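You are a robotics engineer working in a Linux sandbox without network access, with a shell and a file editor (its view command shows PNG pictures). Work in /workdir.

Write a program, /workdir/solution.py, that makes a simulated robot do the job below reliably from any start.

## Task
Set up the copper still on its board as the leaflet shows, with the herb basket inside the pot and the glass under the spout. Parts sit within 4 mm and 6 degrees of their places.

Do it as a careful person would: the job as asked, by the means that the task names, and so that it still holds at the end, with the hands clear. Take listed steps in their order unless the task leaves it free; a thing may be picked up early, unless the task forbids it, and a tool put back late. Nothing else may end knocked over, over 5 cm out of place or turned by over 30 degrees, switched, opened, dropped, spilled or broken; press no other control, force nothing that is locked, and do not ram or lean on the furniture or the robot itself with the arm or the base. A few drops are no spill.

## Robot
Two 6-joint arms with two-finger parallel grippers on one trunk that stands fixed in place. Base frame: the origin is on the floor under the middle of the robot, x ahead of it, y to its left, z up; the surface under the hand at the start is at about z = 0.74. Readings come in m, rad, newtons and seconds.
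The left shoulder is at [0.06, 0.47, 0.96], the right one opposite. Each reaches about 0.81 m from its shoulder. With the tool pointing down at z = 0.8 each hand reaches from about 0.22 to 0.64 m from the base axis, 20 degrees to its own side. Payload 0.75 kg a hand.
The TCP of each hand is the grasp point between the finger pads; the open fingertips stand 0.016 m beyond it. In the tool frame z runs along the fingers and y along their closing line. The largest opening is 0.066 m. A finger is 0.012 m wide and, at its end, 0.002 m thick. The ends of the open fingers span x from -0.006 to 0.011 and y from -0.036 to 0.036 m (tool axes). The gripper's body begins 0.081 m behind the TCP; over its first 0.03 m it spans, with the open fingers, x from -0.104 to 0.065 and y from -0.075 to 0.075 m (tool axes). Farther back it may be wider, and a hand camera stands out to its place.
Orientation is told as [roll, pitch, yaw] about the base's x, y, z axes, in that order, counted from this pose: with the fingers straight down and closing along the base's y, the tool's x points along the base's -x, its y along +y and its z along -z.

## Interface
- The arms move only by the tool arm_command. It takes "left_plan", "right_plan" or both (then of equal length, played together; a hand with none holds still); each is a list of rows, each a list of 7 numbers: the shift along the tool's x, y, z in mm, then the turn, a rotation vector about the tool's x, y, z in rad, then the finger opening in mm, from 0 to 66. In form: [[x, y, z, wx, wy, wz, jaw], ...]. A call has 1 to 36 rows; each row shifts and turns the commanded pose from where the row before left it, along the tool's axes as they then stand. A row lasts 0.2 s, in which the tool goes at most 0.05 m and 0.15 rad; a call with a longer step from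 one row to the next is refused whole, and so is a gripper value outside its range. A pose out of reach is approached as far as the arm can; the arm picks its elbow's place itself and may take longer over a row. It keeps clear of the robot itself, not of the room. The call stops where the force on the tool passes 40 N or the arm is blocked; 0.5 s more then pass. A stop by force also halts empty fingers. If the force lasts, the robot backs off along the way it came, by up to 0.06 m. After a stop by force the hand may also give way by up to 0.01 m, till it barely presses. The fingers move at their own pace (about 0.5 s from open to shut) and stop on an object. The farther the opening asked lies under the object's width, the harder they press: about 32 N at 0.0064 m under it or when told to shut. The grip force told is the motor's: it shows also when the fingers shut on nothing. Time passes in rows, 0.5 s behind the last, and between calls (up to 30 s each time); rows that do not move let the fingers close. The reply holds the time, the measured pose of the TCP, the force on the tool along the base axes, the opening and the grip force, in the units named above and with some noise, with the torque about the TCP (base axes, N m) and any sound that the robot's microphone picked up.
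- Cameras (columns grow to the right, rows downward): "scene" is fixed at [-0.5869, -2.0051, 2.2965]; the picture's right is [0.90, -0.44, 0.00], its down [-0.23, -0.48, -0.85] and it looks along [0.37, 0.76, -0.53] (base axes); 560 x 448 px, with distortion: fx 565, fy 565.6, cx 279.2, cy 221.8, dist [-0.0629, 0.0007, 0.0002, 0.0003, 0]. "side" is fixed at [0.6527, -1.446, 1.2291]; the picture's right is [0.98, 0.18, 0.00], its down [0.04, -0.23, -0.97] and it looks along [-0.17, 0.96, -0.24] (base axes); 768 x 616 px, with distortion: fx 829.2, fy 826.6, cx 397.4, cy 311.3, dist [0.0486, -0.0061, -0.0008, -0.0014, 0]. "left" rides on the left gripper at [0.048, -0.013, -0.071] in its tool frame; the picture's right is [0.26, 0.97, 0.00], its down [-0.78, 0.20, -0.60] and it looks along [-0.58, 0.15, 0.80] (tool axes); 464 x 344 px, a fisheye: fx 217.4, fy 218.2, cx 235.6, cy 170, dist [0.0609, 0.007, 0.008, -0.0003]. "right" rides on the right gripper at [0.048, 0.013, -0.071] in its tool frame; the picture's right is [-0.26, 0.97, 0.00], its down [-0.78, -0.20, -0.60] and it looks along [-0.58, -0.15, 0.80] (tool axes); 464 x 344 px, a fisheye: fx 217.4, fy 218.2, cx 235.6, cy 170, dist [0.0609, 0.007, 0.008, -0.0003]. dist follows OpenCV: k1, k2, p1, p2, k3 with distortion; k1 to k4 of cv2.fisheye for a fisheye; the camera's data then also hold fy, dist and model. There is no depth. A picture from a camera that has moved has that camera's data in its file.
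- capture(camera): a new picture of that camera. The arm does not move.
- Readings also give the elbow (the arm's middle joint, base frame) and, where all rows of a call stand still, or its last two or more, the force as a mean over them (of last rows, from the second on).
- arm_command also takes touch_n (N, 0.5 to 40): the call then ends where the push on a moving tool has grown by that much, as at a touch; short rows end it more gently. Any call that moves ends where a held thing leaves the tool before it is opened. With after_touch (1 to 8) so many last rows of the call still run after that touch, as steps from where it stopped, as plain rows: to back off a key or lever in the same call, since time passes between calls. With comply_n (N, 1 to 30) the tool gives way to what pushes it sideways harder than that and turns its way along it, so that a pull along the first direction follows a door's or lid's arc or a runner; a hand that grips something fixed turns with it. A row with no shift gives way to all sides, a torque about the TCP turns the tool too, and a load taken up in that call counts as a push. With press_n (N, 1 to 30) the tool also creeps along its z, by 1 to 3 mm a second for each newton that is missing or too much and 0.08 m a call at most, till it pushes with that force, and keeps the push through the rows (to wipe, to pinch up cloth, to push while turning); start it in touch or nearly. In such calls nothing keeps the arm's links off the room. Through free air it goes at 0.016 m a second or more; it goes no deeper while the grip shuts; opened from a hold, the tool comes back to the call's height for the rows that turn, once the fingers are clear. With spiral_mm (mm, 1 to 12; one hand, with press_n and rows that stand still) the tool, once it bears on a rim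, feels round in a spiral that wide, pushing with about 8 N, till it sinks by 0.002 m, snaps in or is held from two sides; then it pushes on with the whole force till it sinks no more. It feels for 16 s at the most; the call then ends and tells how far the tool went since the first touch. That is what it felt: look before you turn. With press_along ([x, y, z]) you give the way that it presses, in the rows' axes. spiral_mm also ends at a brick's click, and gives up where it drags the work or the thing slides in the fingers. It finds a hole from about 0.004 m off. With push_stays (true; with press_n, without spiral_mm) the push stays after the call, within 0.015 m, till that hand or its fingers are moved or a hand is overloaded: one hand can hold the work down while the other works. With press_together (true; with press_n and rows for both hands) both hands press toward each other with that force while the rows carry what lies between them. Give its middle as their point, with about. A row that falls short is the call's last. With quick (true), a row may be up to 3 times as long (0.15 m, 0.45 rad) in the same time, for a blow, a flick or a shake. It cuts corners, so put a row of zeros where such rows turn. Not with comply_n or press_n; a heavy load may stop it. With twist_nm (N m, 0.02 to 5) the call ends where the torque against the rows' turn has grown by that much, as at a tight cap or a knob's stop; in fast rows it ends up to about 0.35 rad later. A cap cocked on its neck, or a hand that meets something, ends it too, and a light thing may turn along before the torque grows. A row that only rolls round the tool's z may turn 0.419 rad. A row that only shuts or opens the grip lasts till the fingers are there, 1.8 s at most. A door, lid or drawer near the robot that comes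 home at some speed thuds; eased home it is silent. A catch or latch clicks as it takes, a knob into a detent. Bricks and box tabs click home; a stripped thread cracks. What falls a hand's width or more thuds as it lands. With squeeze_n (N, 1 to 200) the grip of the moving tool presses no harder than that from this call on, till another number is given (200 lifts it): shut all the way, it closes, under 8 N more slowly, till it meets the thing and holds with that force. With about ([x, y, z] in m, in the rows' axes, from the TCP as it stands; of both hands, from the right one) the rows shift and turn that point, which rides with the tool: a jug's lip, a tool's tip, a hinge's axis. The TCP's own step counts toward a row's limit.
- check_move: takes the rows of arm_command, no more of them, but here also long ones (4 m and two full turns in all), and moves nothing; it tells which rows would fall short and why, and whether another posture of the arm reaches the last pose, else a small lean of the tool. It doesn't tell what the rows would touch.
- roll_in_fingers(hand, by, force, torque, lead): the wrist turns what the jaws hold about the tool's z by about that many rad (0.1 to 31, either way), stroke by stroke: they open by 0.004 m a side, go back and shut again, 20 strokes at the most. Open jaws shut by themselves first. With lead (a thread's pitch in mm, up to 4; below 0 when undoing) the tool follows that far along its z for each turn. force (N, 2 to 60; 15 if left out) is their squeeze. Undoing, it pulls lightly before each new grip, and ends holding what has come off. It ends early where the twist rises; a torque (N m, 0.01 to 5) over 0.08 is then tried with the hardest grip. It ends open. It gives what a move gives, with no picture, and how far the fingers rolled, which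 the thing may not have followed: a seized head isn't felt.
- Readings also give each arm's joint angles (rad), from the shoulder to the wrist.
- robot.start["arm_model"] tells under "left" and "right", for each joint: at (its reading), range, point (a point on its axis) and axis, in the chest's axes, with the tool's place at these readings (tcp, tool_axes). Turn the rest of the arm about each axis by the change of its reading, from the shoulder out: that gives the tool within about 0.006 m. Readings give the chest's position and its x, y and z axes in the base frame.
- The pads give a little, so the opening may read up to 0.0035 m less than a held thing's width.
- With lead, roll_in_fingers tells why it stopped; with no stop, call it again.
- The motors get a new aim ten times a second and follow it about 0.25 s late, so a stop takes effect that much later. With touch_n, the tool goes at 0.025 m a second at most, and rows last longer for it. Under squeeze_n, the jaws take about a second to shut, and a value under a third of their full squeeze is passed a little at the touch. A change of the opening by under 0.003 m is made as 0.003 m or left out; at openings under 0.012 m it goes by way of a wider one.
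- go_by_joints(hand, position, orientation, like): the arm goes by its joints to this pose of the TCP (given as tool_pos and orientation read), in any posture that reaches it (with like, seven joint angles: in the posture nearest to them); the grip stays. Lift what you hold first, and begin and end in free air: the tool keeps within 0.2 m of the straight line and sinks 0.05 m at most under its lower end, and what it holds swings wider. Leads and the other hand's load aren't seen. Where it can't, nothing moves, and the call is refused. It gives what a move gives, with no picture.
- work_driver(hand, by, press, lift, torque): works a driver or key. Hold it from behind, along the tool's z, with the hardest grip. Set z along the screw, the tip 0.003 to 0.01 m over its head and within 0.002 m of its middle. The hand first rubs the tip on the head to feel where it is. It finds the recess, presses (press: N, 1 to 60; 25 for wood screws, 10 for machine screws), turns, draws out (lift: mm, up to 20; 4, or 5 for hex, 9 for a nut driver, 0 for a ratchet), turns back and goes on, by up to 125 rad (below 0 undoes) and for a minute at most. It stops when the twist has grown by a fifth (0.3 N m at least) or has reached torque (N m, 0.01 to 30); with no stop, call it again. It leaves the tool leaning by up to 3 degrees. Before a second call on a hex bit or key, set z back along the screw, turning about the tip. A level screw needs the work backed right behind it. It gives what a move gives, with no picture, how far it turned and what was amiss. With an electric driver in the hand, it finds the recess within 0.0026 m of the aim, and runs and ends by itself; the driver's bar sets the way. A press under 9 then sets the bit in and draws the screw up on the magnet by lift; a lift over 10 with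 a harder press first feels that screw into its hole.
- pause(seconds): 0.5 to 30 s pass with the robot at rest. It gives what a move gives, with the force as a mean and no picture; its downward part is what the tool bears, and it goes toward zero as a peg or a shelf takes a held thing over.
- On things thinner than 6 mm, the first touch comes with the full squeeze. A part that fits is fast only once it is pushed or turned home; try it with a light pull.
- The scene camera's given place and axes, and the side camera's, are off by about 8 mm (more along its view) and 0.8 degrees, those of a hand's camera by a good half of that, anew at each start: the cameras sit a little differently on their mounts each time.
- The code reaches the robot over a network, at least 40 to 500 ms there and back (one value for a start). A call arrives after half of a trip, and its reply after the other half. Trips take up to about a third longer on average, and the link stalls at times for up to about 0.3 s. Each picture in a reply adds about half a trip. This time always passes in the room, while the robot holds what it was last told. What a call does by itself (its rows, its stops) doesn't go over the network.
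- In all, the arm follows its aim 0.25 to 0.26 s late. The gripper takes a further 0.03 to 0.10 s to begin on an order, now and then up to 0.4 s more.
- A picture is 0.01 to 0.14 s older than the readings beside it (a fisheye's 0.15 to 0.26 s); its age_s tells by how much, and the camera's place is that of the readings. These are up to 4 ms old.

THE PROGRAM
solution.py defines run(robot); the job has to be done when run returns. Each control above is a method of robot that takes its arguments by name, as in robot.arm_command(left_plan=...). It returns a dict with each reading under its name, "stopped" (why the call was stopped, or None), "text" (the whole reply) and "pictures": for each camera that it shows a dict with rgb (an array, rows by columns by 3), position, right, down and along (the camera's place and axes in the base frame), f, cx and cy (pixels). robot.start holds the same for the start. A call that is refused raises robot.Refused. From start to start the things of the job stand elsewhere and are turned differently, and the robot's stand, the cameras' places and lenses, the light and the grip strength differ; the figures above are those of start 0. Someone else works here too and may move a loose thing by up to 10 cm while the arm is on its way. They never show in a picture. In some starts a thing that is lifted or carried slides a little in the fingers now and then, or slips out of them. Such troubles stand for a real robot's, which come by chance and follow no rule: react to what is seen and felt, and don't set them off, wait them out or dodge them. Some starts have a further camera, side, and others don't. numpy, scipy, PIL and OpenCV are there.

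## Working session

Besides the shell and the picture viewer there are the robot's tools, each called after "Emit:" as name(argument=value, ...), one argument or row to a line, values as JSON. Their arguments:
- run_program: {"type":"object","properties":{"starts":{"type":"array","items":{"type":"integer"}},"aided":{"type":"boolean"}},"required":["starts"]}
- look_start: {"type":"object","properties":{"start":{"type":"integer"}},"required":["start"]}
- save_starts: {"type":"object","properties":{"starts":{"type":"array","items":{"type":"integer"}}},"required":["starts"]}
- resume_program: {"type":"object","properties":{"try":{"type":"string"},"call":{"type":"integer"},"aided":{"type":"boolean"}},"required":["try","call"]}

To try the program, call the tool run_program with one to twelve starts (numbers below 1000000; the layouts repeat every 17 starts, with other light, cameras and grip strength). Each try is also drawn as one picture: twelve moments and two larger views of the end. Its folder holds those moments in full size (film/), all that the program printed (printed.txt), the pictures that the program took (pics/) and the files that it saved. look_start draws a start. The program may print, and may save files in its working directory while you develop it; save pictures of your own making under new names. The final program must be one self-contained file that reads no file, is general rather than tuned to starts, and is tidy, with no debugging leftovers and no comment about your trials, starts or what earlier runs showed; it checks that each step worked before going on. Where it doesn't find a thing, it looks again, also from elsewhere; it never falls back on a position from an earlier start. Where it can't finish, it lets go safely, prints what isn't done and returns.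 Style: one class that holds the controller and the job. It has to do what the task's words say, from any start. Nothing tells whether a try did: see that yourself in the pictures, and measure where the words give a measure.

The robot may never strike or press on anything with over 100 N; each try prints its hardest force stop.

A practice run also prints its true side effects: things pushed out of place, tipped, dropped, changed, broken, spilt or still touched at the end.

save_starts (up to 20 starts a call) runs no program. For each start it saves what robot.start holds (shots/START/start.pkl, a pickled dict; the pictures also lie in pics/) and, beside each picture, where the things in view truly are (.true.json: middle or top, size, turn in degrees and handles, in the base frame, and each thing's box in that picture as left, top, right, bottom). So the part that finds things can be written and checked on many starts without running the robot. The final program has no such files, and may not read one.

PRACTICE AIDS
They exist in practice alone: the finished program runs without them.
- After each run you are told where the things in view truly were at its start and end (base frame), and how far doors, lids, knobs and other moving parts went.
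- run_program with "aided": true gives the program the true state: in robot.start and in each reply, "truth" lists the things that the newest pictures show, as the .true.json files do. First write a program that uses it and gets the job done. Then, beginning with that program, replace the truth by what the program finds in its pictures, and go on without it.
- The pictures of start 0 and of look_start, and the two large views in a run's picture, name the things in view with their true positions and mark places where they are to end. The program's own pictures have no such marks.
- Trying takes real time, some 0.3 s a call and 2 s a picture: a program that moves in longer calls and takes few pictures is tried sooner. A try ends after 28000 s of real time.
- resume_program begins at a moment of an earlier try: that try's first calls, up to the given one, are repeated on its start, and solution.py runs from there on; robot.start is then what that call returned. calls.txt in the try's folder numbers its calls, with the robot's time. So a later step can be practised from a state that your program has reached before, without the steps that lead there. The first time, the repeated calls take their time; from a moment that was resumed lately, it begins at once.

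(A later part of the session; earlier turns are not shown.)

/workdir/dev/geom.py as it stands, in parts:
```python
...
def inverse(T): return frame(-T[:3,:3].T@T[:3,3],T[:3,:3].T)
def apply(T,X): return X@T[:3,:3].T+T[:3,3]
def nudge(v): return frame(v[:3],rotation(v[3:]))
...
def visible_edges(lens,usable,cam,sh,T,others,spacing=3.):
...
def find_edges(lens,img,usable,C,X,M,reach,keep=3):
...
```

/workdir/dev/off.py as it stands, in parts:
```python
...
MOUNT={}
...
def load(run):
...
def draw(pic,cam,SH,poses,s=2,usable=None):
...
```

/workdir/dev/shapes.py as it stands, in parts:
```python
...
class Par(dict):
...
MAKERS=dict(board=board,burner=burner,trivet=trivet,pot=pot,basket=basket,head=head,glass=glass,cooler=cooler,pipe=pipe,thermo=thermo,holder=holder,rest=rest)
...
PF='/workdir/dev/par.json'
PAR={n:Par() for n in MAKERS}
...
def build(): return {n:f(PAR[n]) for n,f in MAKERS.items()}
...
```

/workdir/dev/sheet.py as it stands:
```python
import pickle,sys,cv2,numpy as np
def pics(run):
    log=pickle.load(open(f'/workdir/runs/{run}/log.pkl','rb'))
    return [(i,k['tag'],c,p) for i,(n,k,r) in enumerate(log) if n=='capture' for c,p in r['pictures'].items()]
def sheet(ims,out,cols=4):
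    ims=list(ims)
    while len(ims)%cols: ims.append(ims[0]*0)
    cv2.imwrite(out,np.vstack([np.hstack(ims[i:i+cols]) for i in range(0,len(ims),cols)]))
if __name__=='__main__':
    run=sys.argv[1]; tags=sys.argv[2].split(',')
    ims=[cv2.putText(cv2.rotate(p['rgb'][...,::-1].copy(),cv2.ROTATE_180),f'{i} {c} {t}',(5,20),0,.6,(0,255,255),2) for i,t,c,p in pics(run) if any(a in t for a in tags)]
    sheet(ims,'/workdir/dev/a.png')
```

View /workdir/dev/a.png

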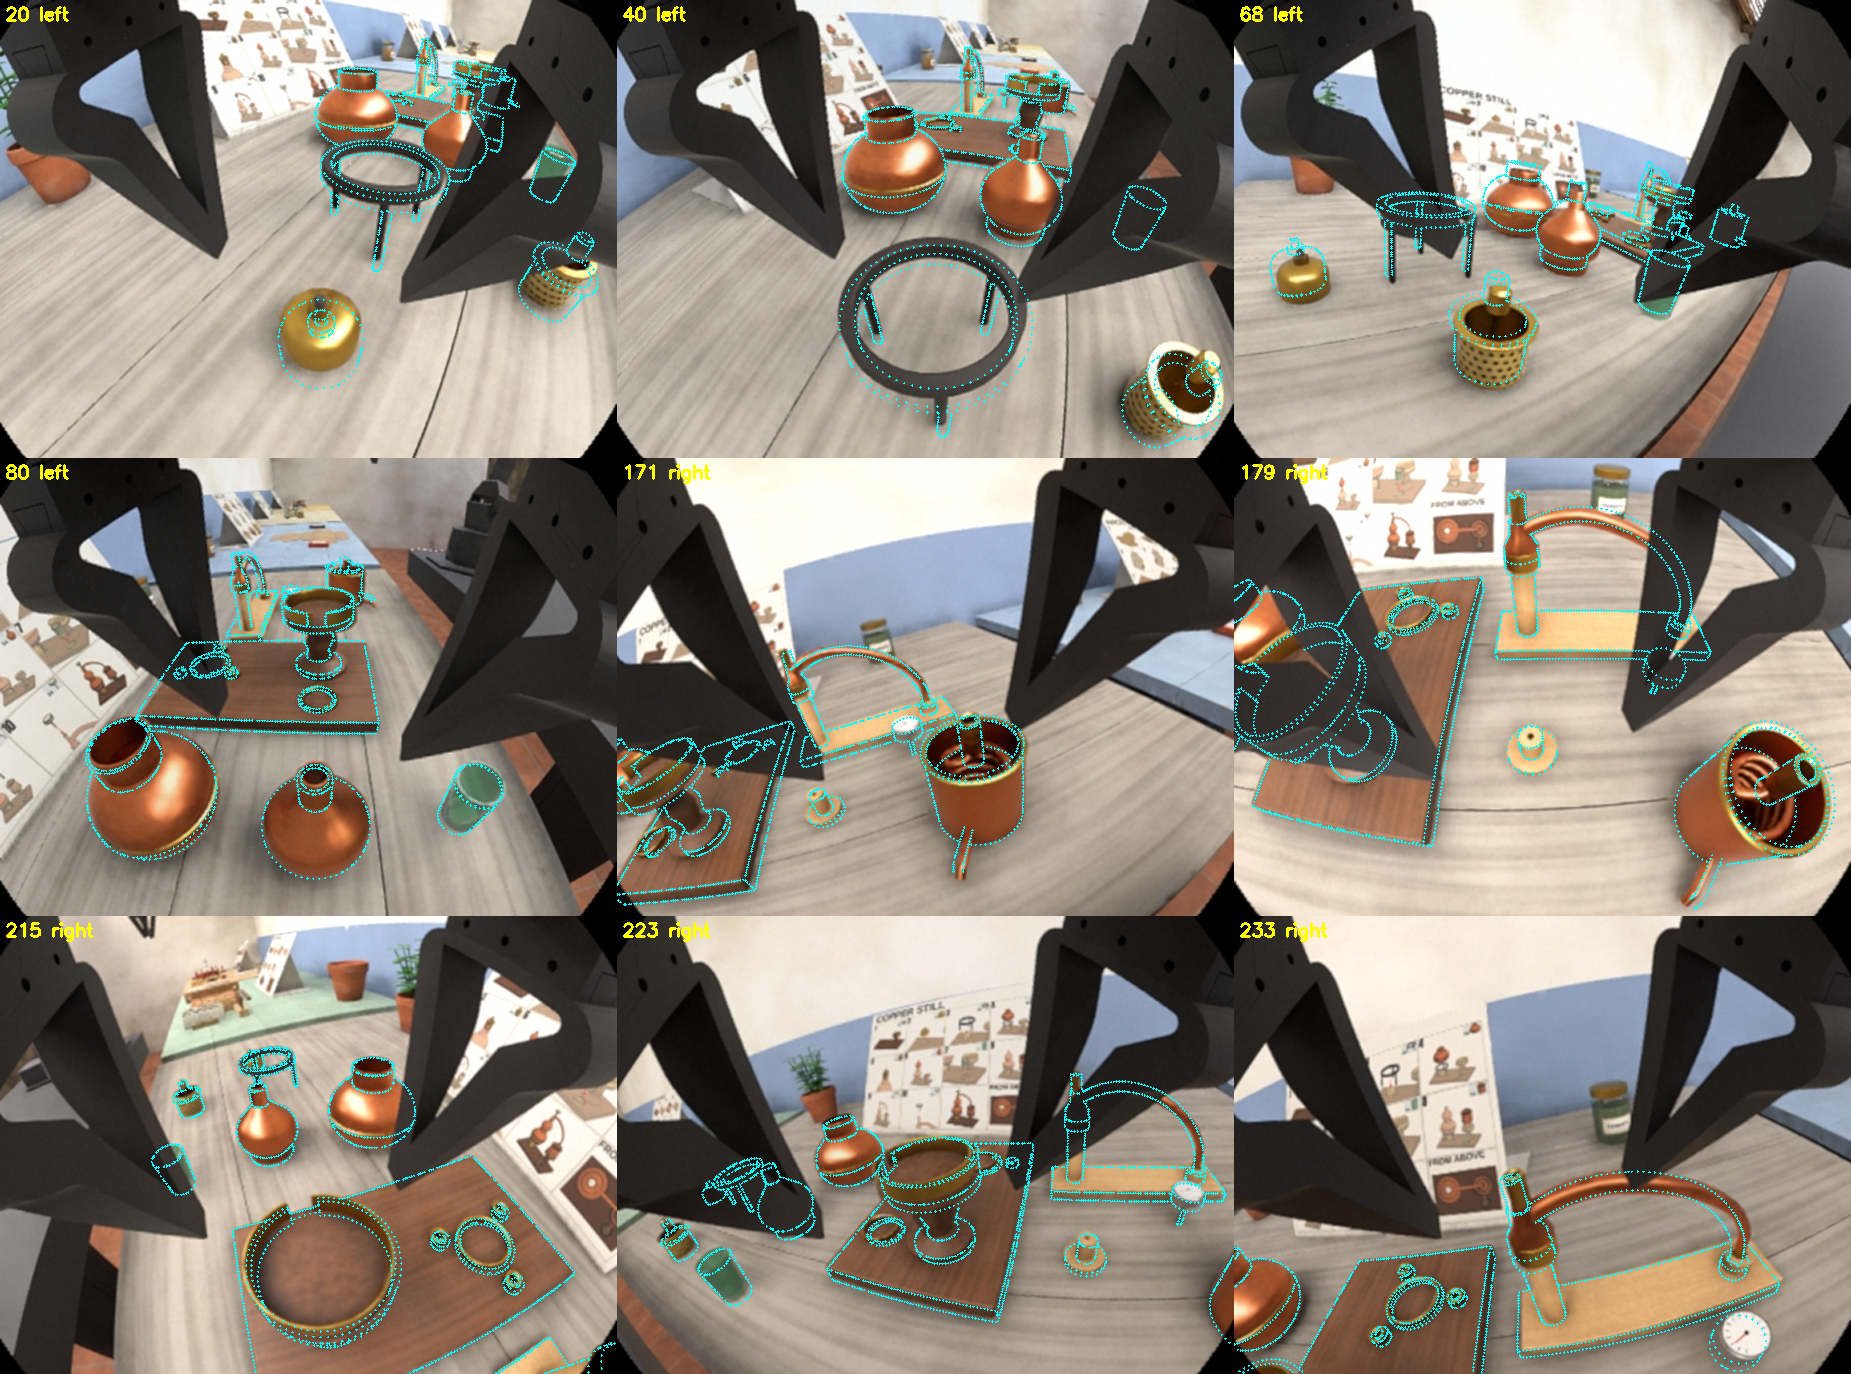

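```bash
cd /workdir; cat > dev/ba.py <<'E'
from off import *
import scipy.sparse as sp, scipy.sparse.linalg as spl, time
FIX={'burner':['top'],'trivet':['top'],'pot':[],'thermo':[], 'board':[]}
def allpts(sh): return np.r_[sh.points,sh.crease]
def shape_jac(n):
    base=allpts(MAKERS[n](PAR[n])); J={}
    for k in PAR[n]:
        for e in (.01,-.01):
            v=Par(PAR[n]); v[k]+=e; A=allpts(MAKERS[n](v))
            if A.shape==base.shape and np.abs(A-base).max()<1e-4: J[k]=(A-base)/e; break
    return J
def soft(where,peak,r,sig):
    d=where-r[:,None]; s=np.minimum(peak/25,1)**2
    w=s*np.exp(-.5*(d/sig)**2)*np.sqrt(peak/(peak.max(1,keepdims=True)+1e-6)); tot=w.sum(1)
    return (w*d).sum(1)/(tot+1e-9),tot/(tot+.15)
def measure(p,cam,SH,poses,reach,sig,maxd=.45):
    out={}
    for n,T in poses.items():
        if np.linalg.norm(T[:3,3]-cam[:3,3])>maxd+(.1 if n=='board' else 0) or n in getattr(p,'skip',()): continue
        X,M,idx=visible_edges(p.p,p.usable,cam,SH[n],T,[(SH[o],poses[o]) for o in poses if o!=n])
        if len(X)<5: continue
        C=inverse(cam)@T
        ray,m,where,peak=find_edges(p.p,p.img,p.usable,C,X,M,reach)
        e,w=soft(where,peak,np.zeros(len(X)),sig)
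        Xc=apply(C,X); k=(p.p['f']/np.linalg.norm(Xc,axis=1))[:,None]; M=m@C[:3,:3]
        out[n]=NS(e=e,w=w,Jc=-k*np.c_[m,np.cross(Xc,m)],Jo=k*np.c_[M,np.cross(X,M)],M=M*k,idx=idx,X=X)
    return out
def prep(P):
    for h in MOUNT:
      for run in {p.run for p in P}:
        L=[p for p in P if p.h==h and p.run==run]
        if not L: continue
        st=np.array([p.p['rgb'] for p in L]).astype(np.float32)
        mx=np.percentile(st.mean(-1),85,axis=0); usable=cv2.erode((mx>105).astype(np.uint8),np.ones((7,7)))>0
        for p in L: p.usable=usable; p.img=p.p['rgb'].astype(np.float32)
def joint(P,OB,reach,sig,fit_shape=True,parts=None):
    SH=build(); col={}; n0=0
    for p in P: col[id(p)]=n0; n0+=6
    for k in OB: col[k]=n0; n0+=3
    SJ={}
    if fit_shape:
      for n in parts or SH:
        SJ[n]={k:v for k,v in shape_jac(n).items() if k not in FIX.get(n,[])}; col[n]=n0; n0+=len(SJ[n])
    H=np.zeros((n0,n0)); g=np.zeros(n0); stat={}
    for p in P:
        poses={n:OB[p.key[n]].T for n in p.T}
        for n,m in measure(p,p.cam,SH,poses,reach,sig).items():
            J=[m.Jc,m.Jo[:,[0,1,5]]]; c=[col[id(p)]+np.arange(6),col[p.key[n]]+np.arange(3)]
            if n in SJ:
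                i,j,t=m.idx; J.append(np.array([((d[i]*(1-t[:,None])+d[j]*t[:,None])*m.M).sum(1) for d in SJ[n].values()]).T); c.append(col[n]+np.arange(len(SJ[n])))
            J=np.hstack(J); c=np.concatenate(c)
            H[np.ix_(c,c)]+=J.T@(J*m.w[:,None]); g[c]+=J.T@(m.w*m.e)
            s=stat.setdefault(n,np.zeros(3)); s+=[len(m.e),m.w.sum(),(m.w*m.e**2).sum()]
        c=col[id(p)]+np.arange(6); W=1/np.array([.008]*3+[.03]*3)**2
        H[c,c]+=W; g[c]+=W*gap(p.cam,p.prior)
    for k,o in OB.items():
        c=col[k]+np.arange(3); W=1/np.array([.0003,.0003,.005])**2*(.2 if k[1] in('pipe','cooler','head') else 1)
        H[c,c]+=W; g[c]+=W*gap(o.T,o.T0)[[0,1,5]]
    for n in SJ:
        c=col[n]+np.arange(len(SJ[n])); H[c,c]+=3.
    x=np.linalg.solve(H,g)*1.3
    for p in P: p.cam=p.cam@nudge(x[col[id(p)]:][:6])
    for k,o in OB.items(): d=x[col[k]:]; o.T=o.T@nudge(np.array([d[0],d[1],0,0,0,d[2]]))
    for n in SJ:
        for j,k in enumerate(SJ[n]): PAR[n][k]+=float(np.clip(x[col[n]+j],-1.5,1.5))
    print(reach,sig,' '.join(f'{n}:{s[1]/s[0]:.2f}/{np.sqrt(s[2]/s[1]):.2f}' for n,s in stat.items()),flush=True)
def objects(P):
    OB={}
    for p in P:
        p.key={}
        for n,T in p.T.items():
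            k=(p.run,n,tuple(T[:2,3].round(3))); p.key[n]=k; OB.setdefault(k,NS(T=T.copy(),T0=T.copy()))
    return OB
if __name__=='__main__':
    res=pickle.load(open('dev/coarse.pkl','rb')); P=[]
    for run in ['005_start3','005_start12']: P+=load(run)[0]
    prep(P); OB=objects(P)
    for p in P: p.cam=res[p.run,p.i]; p.prior=p.cam.copy()
    for reach,sig in [(12,8),(12,6),(8,5),(8,4),(6,3),(6,3),(4,2)]: joint(P,OB,reach,sig,False)
    for reach,sig in [(6,3)]*3+[(4,2)]*4+[(3,1.2)]*5: joint(P,OB,reach,sig)
    json.dump(PAR,open(PF,'w'),indent=0)
    pickle.dump(({(p.run,p.i):p.cam for p in P},OB),open('dev/ba.pkl','wb'))
    for n in PAR: print(n,{k:round(v,1) for k,v in PAR[n].items()})
    SH=build()
    sheet([draw(p,p.cam,SH,{n:OB[p.key[n]].T for n in p.T},1.33,p.usable) for p in P if p.run=='005_start3' and p.i in (20,40,68,80,171,179,215,223,233)],'dev/a.png',3)
E
time python3 dev/ba.py
```

```text
12 8 board:0.91/2.98 pot:0.90/2.81 head:0.89/2.88 holder:0.92/3.19 burner:0.87/3.43 trivet:0.89/2.92 basket:0.90/3.98 glass:0.89/2.80 cooler:0.89/3.45 pipe:0.91/3.18 thermo:0.90/3.38 rest:0.89/2.66
12 6 board:0.90/2.43 pot:0.89/2.10 head:0.88/2.17 holder:0.91/2.63 burner:0.87/2.48 trivet:0.89/2.11 basket:0.89/3.02 glass:0.89/1.86 cooler:0.88/2.69 pipe:0.90/2.57 thermo:0.89/2.37 rest:0.89/2.05
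8 5 board:0.89/1.86 pot:0.89/1.73 head:0.88/1.61 holder:0.90/1.78 burner:0.87/1.81 trivet:0.89/1.67 basket:0.88/2.12 glass:0.88/1.46 cooler:0.87/2.15 pipe:0.89/1.92 thermo:0.89/1.98 rest:0.88/1.59
8 4 board:0.89/1.62 pot:0.88/1.50 head:0.87/1.40 holder:0.89/1.49 burner:0.87/1.38 trivet:0.88/1.40 basket:0.87/1.82 glass:0.88/1.25 cooler:0.86/1.90 pipe:0.88/1.67 thermo:0.88/1.83 rest:0.88/1.40
6 3 board:0.87/1.26 pot:0.87/1.21 head:0.86/1.08 holder:0.88/1.01 burner:0.85/1.06 trivet:0.86/1.23 basket:0.86/1.30 glass:0.87/0.99 cooler:0.85/1.47 pipe:0.86/1.34 thermo:0.86/1.54 rest:0.86/1.09
6 3 board:0.87/1.24 pot:0.87/1.17 head:0.86/1.00 holder:0.88/1.00 burner:0.86/0.99 trivet:0.86/1.17 basket:0.86/1.29 glass:0.87/0.94 cooler:0.84/1.46 pipe:0.86/1.29 thermo:0.86/1.53 rest:0.86/1.04
4 2 board:0.85/0.91 pot:0.85/0.97 head:0.84/0.75 holder:0.87/0.68 burner:0.84/0.74 trivet:0.84/0.88 basket:0.83/0.90 glass:0.86/0.70 cooler:0.81/1.00 pipe:0.83/1.12 thermo:0.83/1.04 rest:0.84/0.73
6 3 board:0.88/1.23 pot:0.87/1.15 head:0.86/0.95 holder:0.89/0.97 burner:0.86/0.97 trivet:0.86/1.15 basket:0.86/1.30 glass:0.87/0.93 cooler:0.84/1.45 pipe:0.86/1.28 thermo:0.86/1.49 rest:0.86/0.99
6 3 board:0.87/1.00 pot:0.87/1.07 head:0.86/0.90 holder:0.88/0.90 burner:0.86/0.88 trivet:0.87/1.01 basket:0.86/1.19 glass:0.87/0.77 cooler:0.85/1.26 pipe:0.87/1.15 thermo:0.88/1.04 rest:0.87/1.01
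6 3 board:0.88/0.90 pot:0.87/0.90 head:0.86/0.88 holder:0.89/0.86 burner:0.86/0.84 trivet:0.87/1.00 basket:0.86/1.14 glass:0.87/0.78 cooler:0.85/1.20 pipe:0.87/1.11 thermo:0.88/0.91 rest:0.87/0.99
4 2 board:0.86/0.64 pot:0.86/0.62 head:0.84/0.66 holder:0.87/0.70 burner:0.84/0.65 trivet:0.85/0.82 basket:0.85/0.96 glass:0.86/0.57 cooler:0.81/0.80 pipe:0.84/0.91 thermo:0.87/0.67 rest:0.85/0.78
4 2 board:0.86/0.58 pot:0.86/0.56 head:0.85/0.61 holder:0.87/0.58 burner:0.84/0.62 trivet:0.85/0.74 basket:0.84/0.77 glass:0.86/0.54 cooler:0.81/0.78 pipe:0.85/0.82 thermo:0.87/0.58 rest:0.85/0.69
4 2 board:0.86/0.57 pot:0.86/0.60 head:0.85/0.61 holder:0.87/0.54 burner:0.84/0.61 trivet:0.85/0.68 basket:0.84/0.68 glass:0.86/0.53 cooler:0.81/0.78 pipe:0.85/0.79 thermo:0.87/0.54 rest:0.85/0.68
4 2 board:0.86/0.57 pot:0.86/0.58 head:0.85/0.61 holder:0.87/0.52 burner:0.84/0.61 trivet:0.85/0.67 basket:0.86/0.58 glass:0.86/0.53 cooler:0.81/0.78 pipe:0.85/0.79 thermo:0.87/0.53 rest:0.85/0.69
3 1.2 board:0.83/0.45 pot:0.83/0.51 head:0.82/0.48 holder:0.85/0.44 burner:0.81/0.50 trivet:0.83/0.47 basket:0.83/0.48 glass:0.84/0.44 cooler:0.75/0.65 pipe:0.81/0.68 thermo:0.86/0.50 rest:0.80/0.64
3 1.2 board:0.84/0.41 pot:0.83/0.48 head:0.83/0.45 holder:0.85/0.37 burner:0.81/0.49 trivet:0.83/0.43 basket:0.84/0.43 glass:0.84/0.40 cooler:0.75/0.63 pipe:0.81/0.65 thermo:0.86/0.51 rest:0.80/0.64
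3 1.2 board:0.84/0.40 pot:0.82/0.49 head:0.83/0.44 holder:0.85/0.35 burner:0.81/0.48 trivet:0.83/0.43 basket:0.84/0.43 glass:0.84/0.39 cooler:0.75/0.62 pipe:0.81/0.65 thermo:0.86/0.51 rest:0.80/0.64
3 1.2 board:0.84/0.40 pot:0.82/0.49 head:0.83/0.44 holder:0.85/0.35 burner:0.81/0.49 trivet:0.83/0.43 basket:0.84/0.40 glass:0.84/0.39 cooler:0.75/0.61 pipe:0.81/0.65 thermo:0.86/0.50 rest:0.80/0.64
3 1.2 board:0.84/0.40 pot:0.82/0.48 head:0.83/0.44 holder:0.85/0.35 burner:0.81/0.49 trivet:0.83/0.42 basket:0.84/0.39 glass:0.84/0.39 cooler:0.75/0.60 pipe:0.81/0.65 thermo:0.86/0.51 rest:0.80/0.64
board {'t': 15.1, 'ax': -78.8, 'ay': 18.4, 'bx': 82.5, 'by': 18.2, 'gx': 82.0, 'gy': -55.0, 'deck': 97.3, 'ri': 27.0, 'ro': 26.1, 'rh': 19.0, 'sr': 46.3, 'si': 6.9, 'so': 6.4, 'sh': 21.1, 'gi': 20.8, 'go': 20.3, 'gh': 20.0, 'p0': 33.1, 'p0z': 22.7, 'p1': 16.9, 'p1z': 33.7, 'p2': 17.7, 'p2z': 41.8, 'p3': 21.3, 'p3z': 55.8, 'p4': 13.7, 'p4z': 81.2, 'p5': 23.0, 'p5z': 81.3, 'p6': 44.0, 'p6z': 88.1, 'ci': 42.0, 'co': 42.8, 'ch': 113.8, 'gap': 10.8}
burner {'r0': 23.1, 'r': 23.8, 'z0': 1.4, 'z1': 20.3, 'r2': 20.0, 'z3': 29.7, 'rn': 7.4, 'z4': 30.3, 'z5': 31.9, 'rw': 2.6, 'top': 42.0}
trivet {'ri': 41.9, 'ro': 49.7, 'z0': 54.7, 'top': 66.0, 'R': 46.0, 'leg': 3.1}
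pot {'rn': 25.2, 'top': 103.3, 'ri': 25.6, 'r0': 43.4, 'r1': 53.0, 'r2': 58.6, 'r3': 60.3, 'r4': 56.6, 'r5': 47.0, 'r6': 33.6, 'zn': 78.6, 'bR': 60.4, 'bz': 39.0, 'br': -0.1}
basket {'zf': 40.3, 'rk': 6.7, 'r0': 18.4, 'r1': 20.1, 'zu': 40.3, 'rf': 26.7, 'ri': 20.2, 'k0': 49.4, 'k1': 61.7, 'rk1': 7.0, 'top': 62.5}
head {'rs': 30.3, 'rn': 10.2, 'top': 101.1, 'si': 28.0, 'zs': 15.2, 'r1': 39.1, 'r2': 39.9, 'r3': 36.8, 'r4': 24.6, 'r5': 15.8, 'zn': 77.7, 'ri': 7.9}
glass {'r0': 17.8, 'r1': 21.3, 'top': 53.8, 'ri': 21.5}
cooler {'zs': 10.3, 'r': 39.9, 'zr': 69.7, 'R': 36.6, 'rr': -0.2, 'ii': 7.5, 'io': 8.4, 'top': 94.5, 'ix': -0.5, 'iy': 0.5, 'zs1': 9.6, 'y2': -63.9, 'zs2': 10.4, 'y3': -70.2, 'zs3': 11.8, 'sr': -0.2}
pipe {'rc': 14.7, 'L': 160.2, 'top': 131.6, 'z0': 70.5, 'rw': 5.9, 'rt': 4.8, 'ci': 9.8, 'z1': 86.4, 'rc2': 14.9, 'z2': 87.5, 'r3': 9.3, 'z3': 98.4, 'r4': 6.4, 'z4': 112.1, 'wi': 3.8, 'a0': 108.4, 'a1': 115.3, 'a2': 115.7, 'a3': 103.9, 'x4': 111.6, 'x5': 145.9, 'x6': 160.1, 're': 6.6}
thermo {'r': 15.7, 'z0': 37.2, 'top': 37.9, 'rs': -0.1}
holder {'r': 20.1, 'z0': 1.5, 'r1': 8.7, 'top': 23.1}
rest {'t': 4.5, 'r': 10.2, 'x0': -80.4, 'si': 3.0, 'so': 9.0, 'sh': 22.1, 'x1': 76.9}
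real	1m1.466s
user	1m13.619s
sys	0m0.343s
```

```bash
cd /workdir; ls; ls dev; wc -l dev/*.py; cat dev/xbase.py
```

```text
dev
pics
runs
shots
solution.py
src
start0
a.png
b.png
ba.pkl
ba.py
c.png
coarse.pkl
crop.py
geom.py
m0.png
m1.png
m2.png
off.py
par.json
shapes.py
sheet.py
t1.py
t2.py
us_005_start12_left.png
us_005_start12_right.png
us_005_start3_left.png
us_005_start3_right.png
x1.py
xbase.py
zoom.py
   85 dev/ba.py
    7 dev/crop.py
  141 dev/geom.py
   25 dev/off.py
   67 dev/shapes.py
   12 dev/sheet.py
   32 dev/t1.py
   48 dev/t2.py
   38 dev/x1.py
   73 dev/xbase.py
   19 dev/zoom.py
  547 total
import numpy as np, pickle, time, cv2
from scipy.spatial.transform import Rotation as Rot
R0=np.diag([-1.,1,-1])
def rpy2R(o): return Rot.from_euler('xyz',o).as_matrix()@R0
def R2rpy(R): return Rot.from_matrix(R@R0).as_euler('xyz')
def Rz(a): return Rot.from_rotvec([0,0,a]).as_matrix()
def Ry(a): return Rot.from_rotvec([0,a,0]).as_matrix()
def Rx(a): return Rot.from_rotvec([a,0,0]).as_matrix()
def tool(az,tilt,roll=0): return Rz(az)@Ry(-tilt)@R0@Rz(roll)
SH={'left':np.array([.06,.47,.96]),'right':np.array([.06,-.47,.96])}
CAMP={'left':np.array([.048,-.013,-.071]),'right':np.array([.048,.013,-.071])}
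class X:
    def __init__(s,robot):
        s.r=robot; s.last=robot.start; s.log=[('start',None,robot.start)]
        s.cmd={h:s.pose(h) for h in SH}; s.jaw={h:66 for h in SH}
    def pose(s,h): return np.array(s.last[h+'_tool_pos']),rpy2R(s.last[h+'_orientation'])
    def call(s,name,tag=None,**k):
        t=time.time()
        r=getattr(s.r,name)(**k)
        if 'left_tool_pos' in r: s.last=r
        s.log.append((name,dict(k,tag=tag,cmd=dict(s.cmd)),r))
        print(len(s.log)-1,name,tag,'t',r.get('t'),'stopped',r.get('stopped'),'pics',list(r.get('pictures',{})),'%.1fs'%(time.time()-t))
        return r
    def rows(s,h,p,R,jaw=None,step=.03,rstep=.1,hold=0):
        p0,Ra=s.cmd[h]
        if jaw is not None: s.jaw[h]=jaw
        w=Rot.from_matrix(Ra.T@R).as_rotvec()
        n=max(1,int(np.ceil(max(np.linalg.norm(p-p0)/step,np.linalg.norm(w)/rstep))))
        out=[]
        for i in range(n):
            Ri=Ra@Rot.from_rotvec(w*i/n).as_matrix()
            out.append([float(v) for v in [*(Ri.T@(p-p0)/n*1000),*(w/n),s.jaw[h]]])
        out+=[[0,0,0,0,0,0,s.jaw[h]]]*hold
        s.cmd[h]=(np.array(p),R)
        return out
    def move(s,h,p,R,jaw=None,tag=None,step=.03,rstep=.1,hold=1,**k):
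        rows=s.rows(h,np.array(p,float),R,jaw,step,rstep,hold)
        for i in range(0,len(rows),36):
            r=s.call('arm_command',tag=tag,**{h+'_plan':rows[i:i+36]},**k)
            if r['stopped']:
                s.cmd[h]=s.pose(h); break
        pm,Rm=s.pose(h)
        print('   err mm',np.round((pm-p)*1000,1),'deg',np.round(np.degrees(Rot.from_matrix(Rm@R.T).as_rotvec()),2),'F',r[h+'_force'],'q',r[h+'_joint angles'],'w',r[h+'_grip_width'])
        return r
    def save(s): pickle.dump(s.log,open('log.pkl','wb'))
L1=np.hypot(.06,.3);A1=np.arctan2(.06,.3);L2=.3;L3=.2
LO=np.array([-3.054,-1.815,.035,-3.054,-1.8326,-3.054]);HI=np.array([3.054,1.2217,3.1067,3.054,2.199,3.054])
def sgn(h): return np.array([-1,1,1,-1,1,-1.]) if h=='left' else np.ones(6)
def fk(h,q):
    q=np.array(q)*sgn(h)
    A=Rz(q[0]); e=SH[h]+A@Ry(q[1])@[.06,0,.3]; F=A@Ry(q[1]+q[2]); w=e+F[:,2]*L2
    R=F@Rz(q[3])@Ry(q[4])@Rz(q[5]); return w+R[:,2]*L3,R
def ik(h,p,R):
    w=p-R[:,2]*L3-SH[h]; d=np.linalg.norm(w)
    if d>.565: return None
    q1=np.arctan2(w[1],w[0]); b=np.arccos((d*d-L1*L1-L2*L2)/(2*L1*L2))
    up=np.arctan2(np.hypot(*w[:2]),w[2])-np.arctan2(L2*np.sin(b),L1+L2*np.cos(b))
    q2=up-A1;q3=b+A1
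    M=(Rz(q1)@Ry(q2+q3)).T@R
    q5=np.arccos(np.clip(M[2,2],-1,1)); q4=np.arctan2(M[1,2],M[0,2]); q6=np.arctan2(M[2,1],-M[2,0])
    q=np.array([q1,q2,q3,q4,q5,q6])*sgn(h)
    return q if (q>LO).all() and (q<HI).all() else None
def truth(st):
    T=st['truth']
    return {t['name']:t for t in (T if isinstance(T,list) else T['things'])}
def shot(x,h,p,R,tag,jaw=None):
    if ik(h,np.array(p,float),R) is None: print('skip',tag); return
    x.move(h,p,R,tag=tag,jaw=jaw); x.call('capture',tag=tag,camera=h)

CAMR={'left':np.array([[.26,.97,0],[-.78,.2,-.6],[-.58,.15,.8]]).T,'right':np.array([[-.26,.97,0],[-.78,-.2,-.6],[-.58,-.15,.8]]).T}
def view(h,P,R,D,up=.25):
    d=R@CAMR[h]@[0,-np.sin(up),np.cos(up)]
    return np.array(P)-D*d-R@CAMP[h]
```

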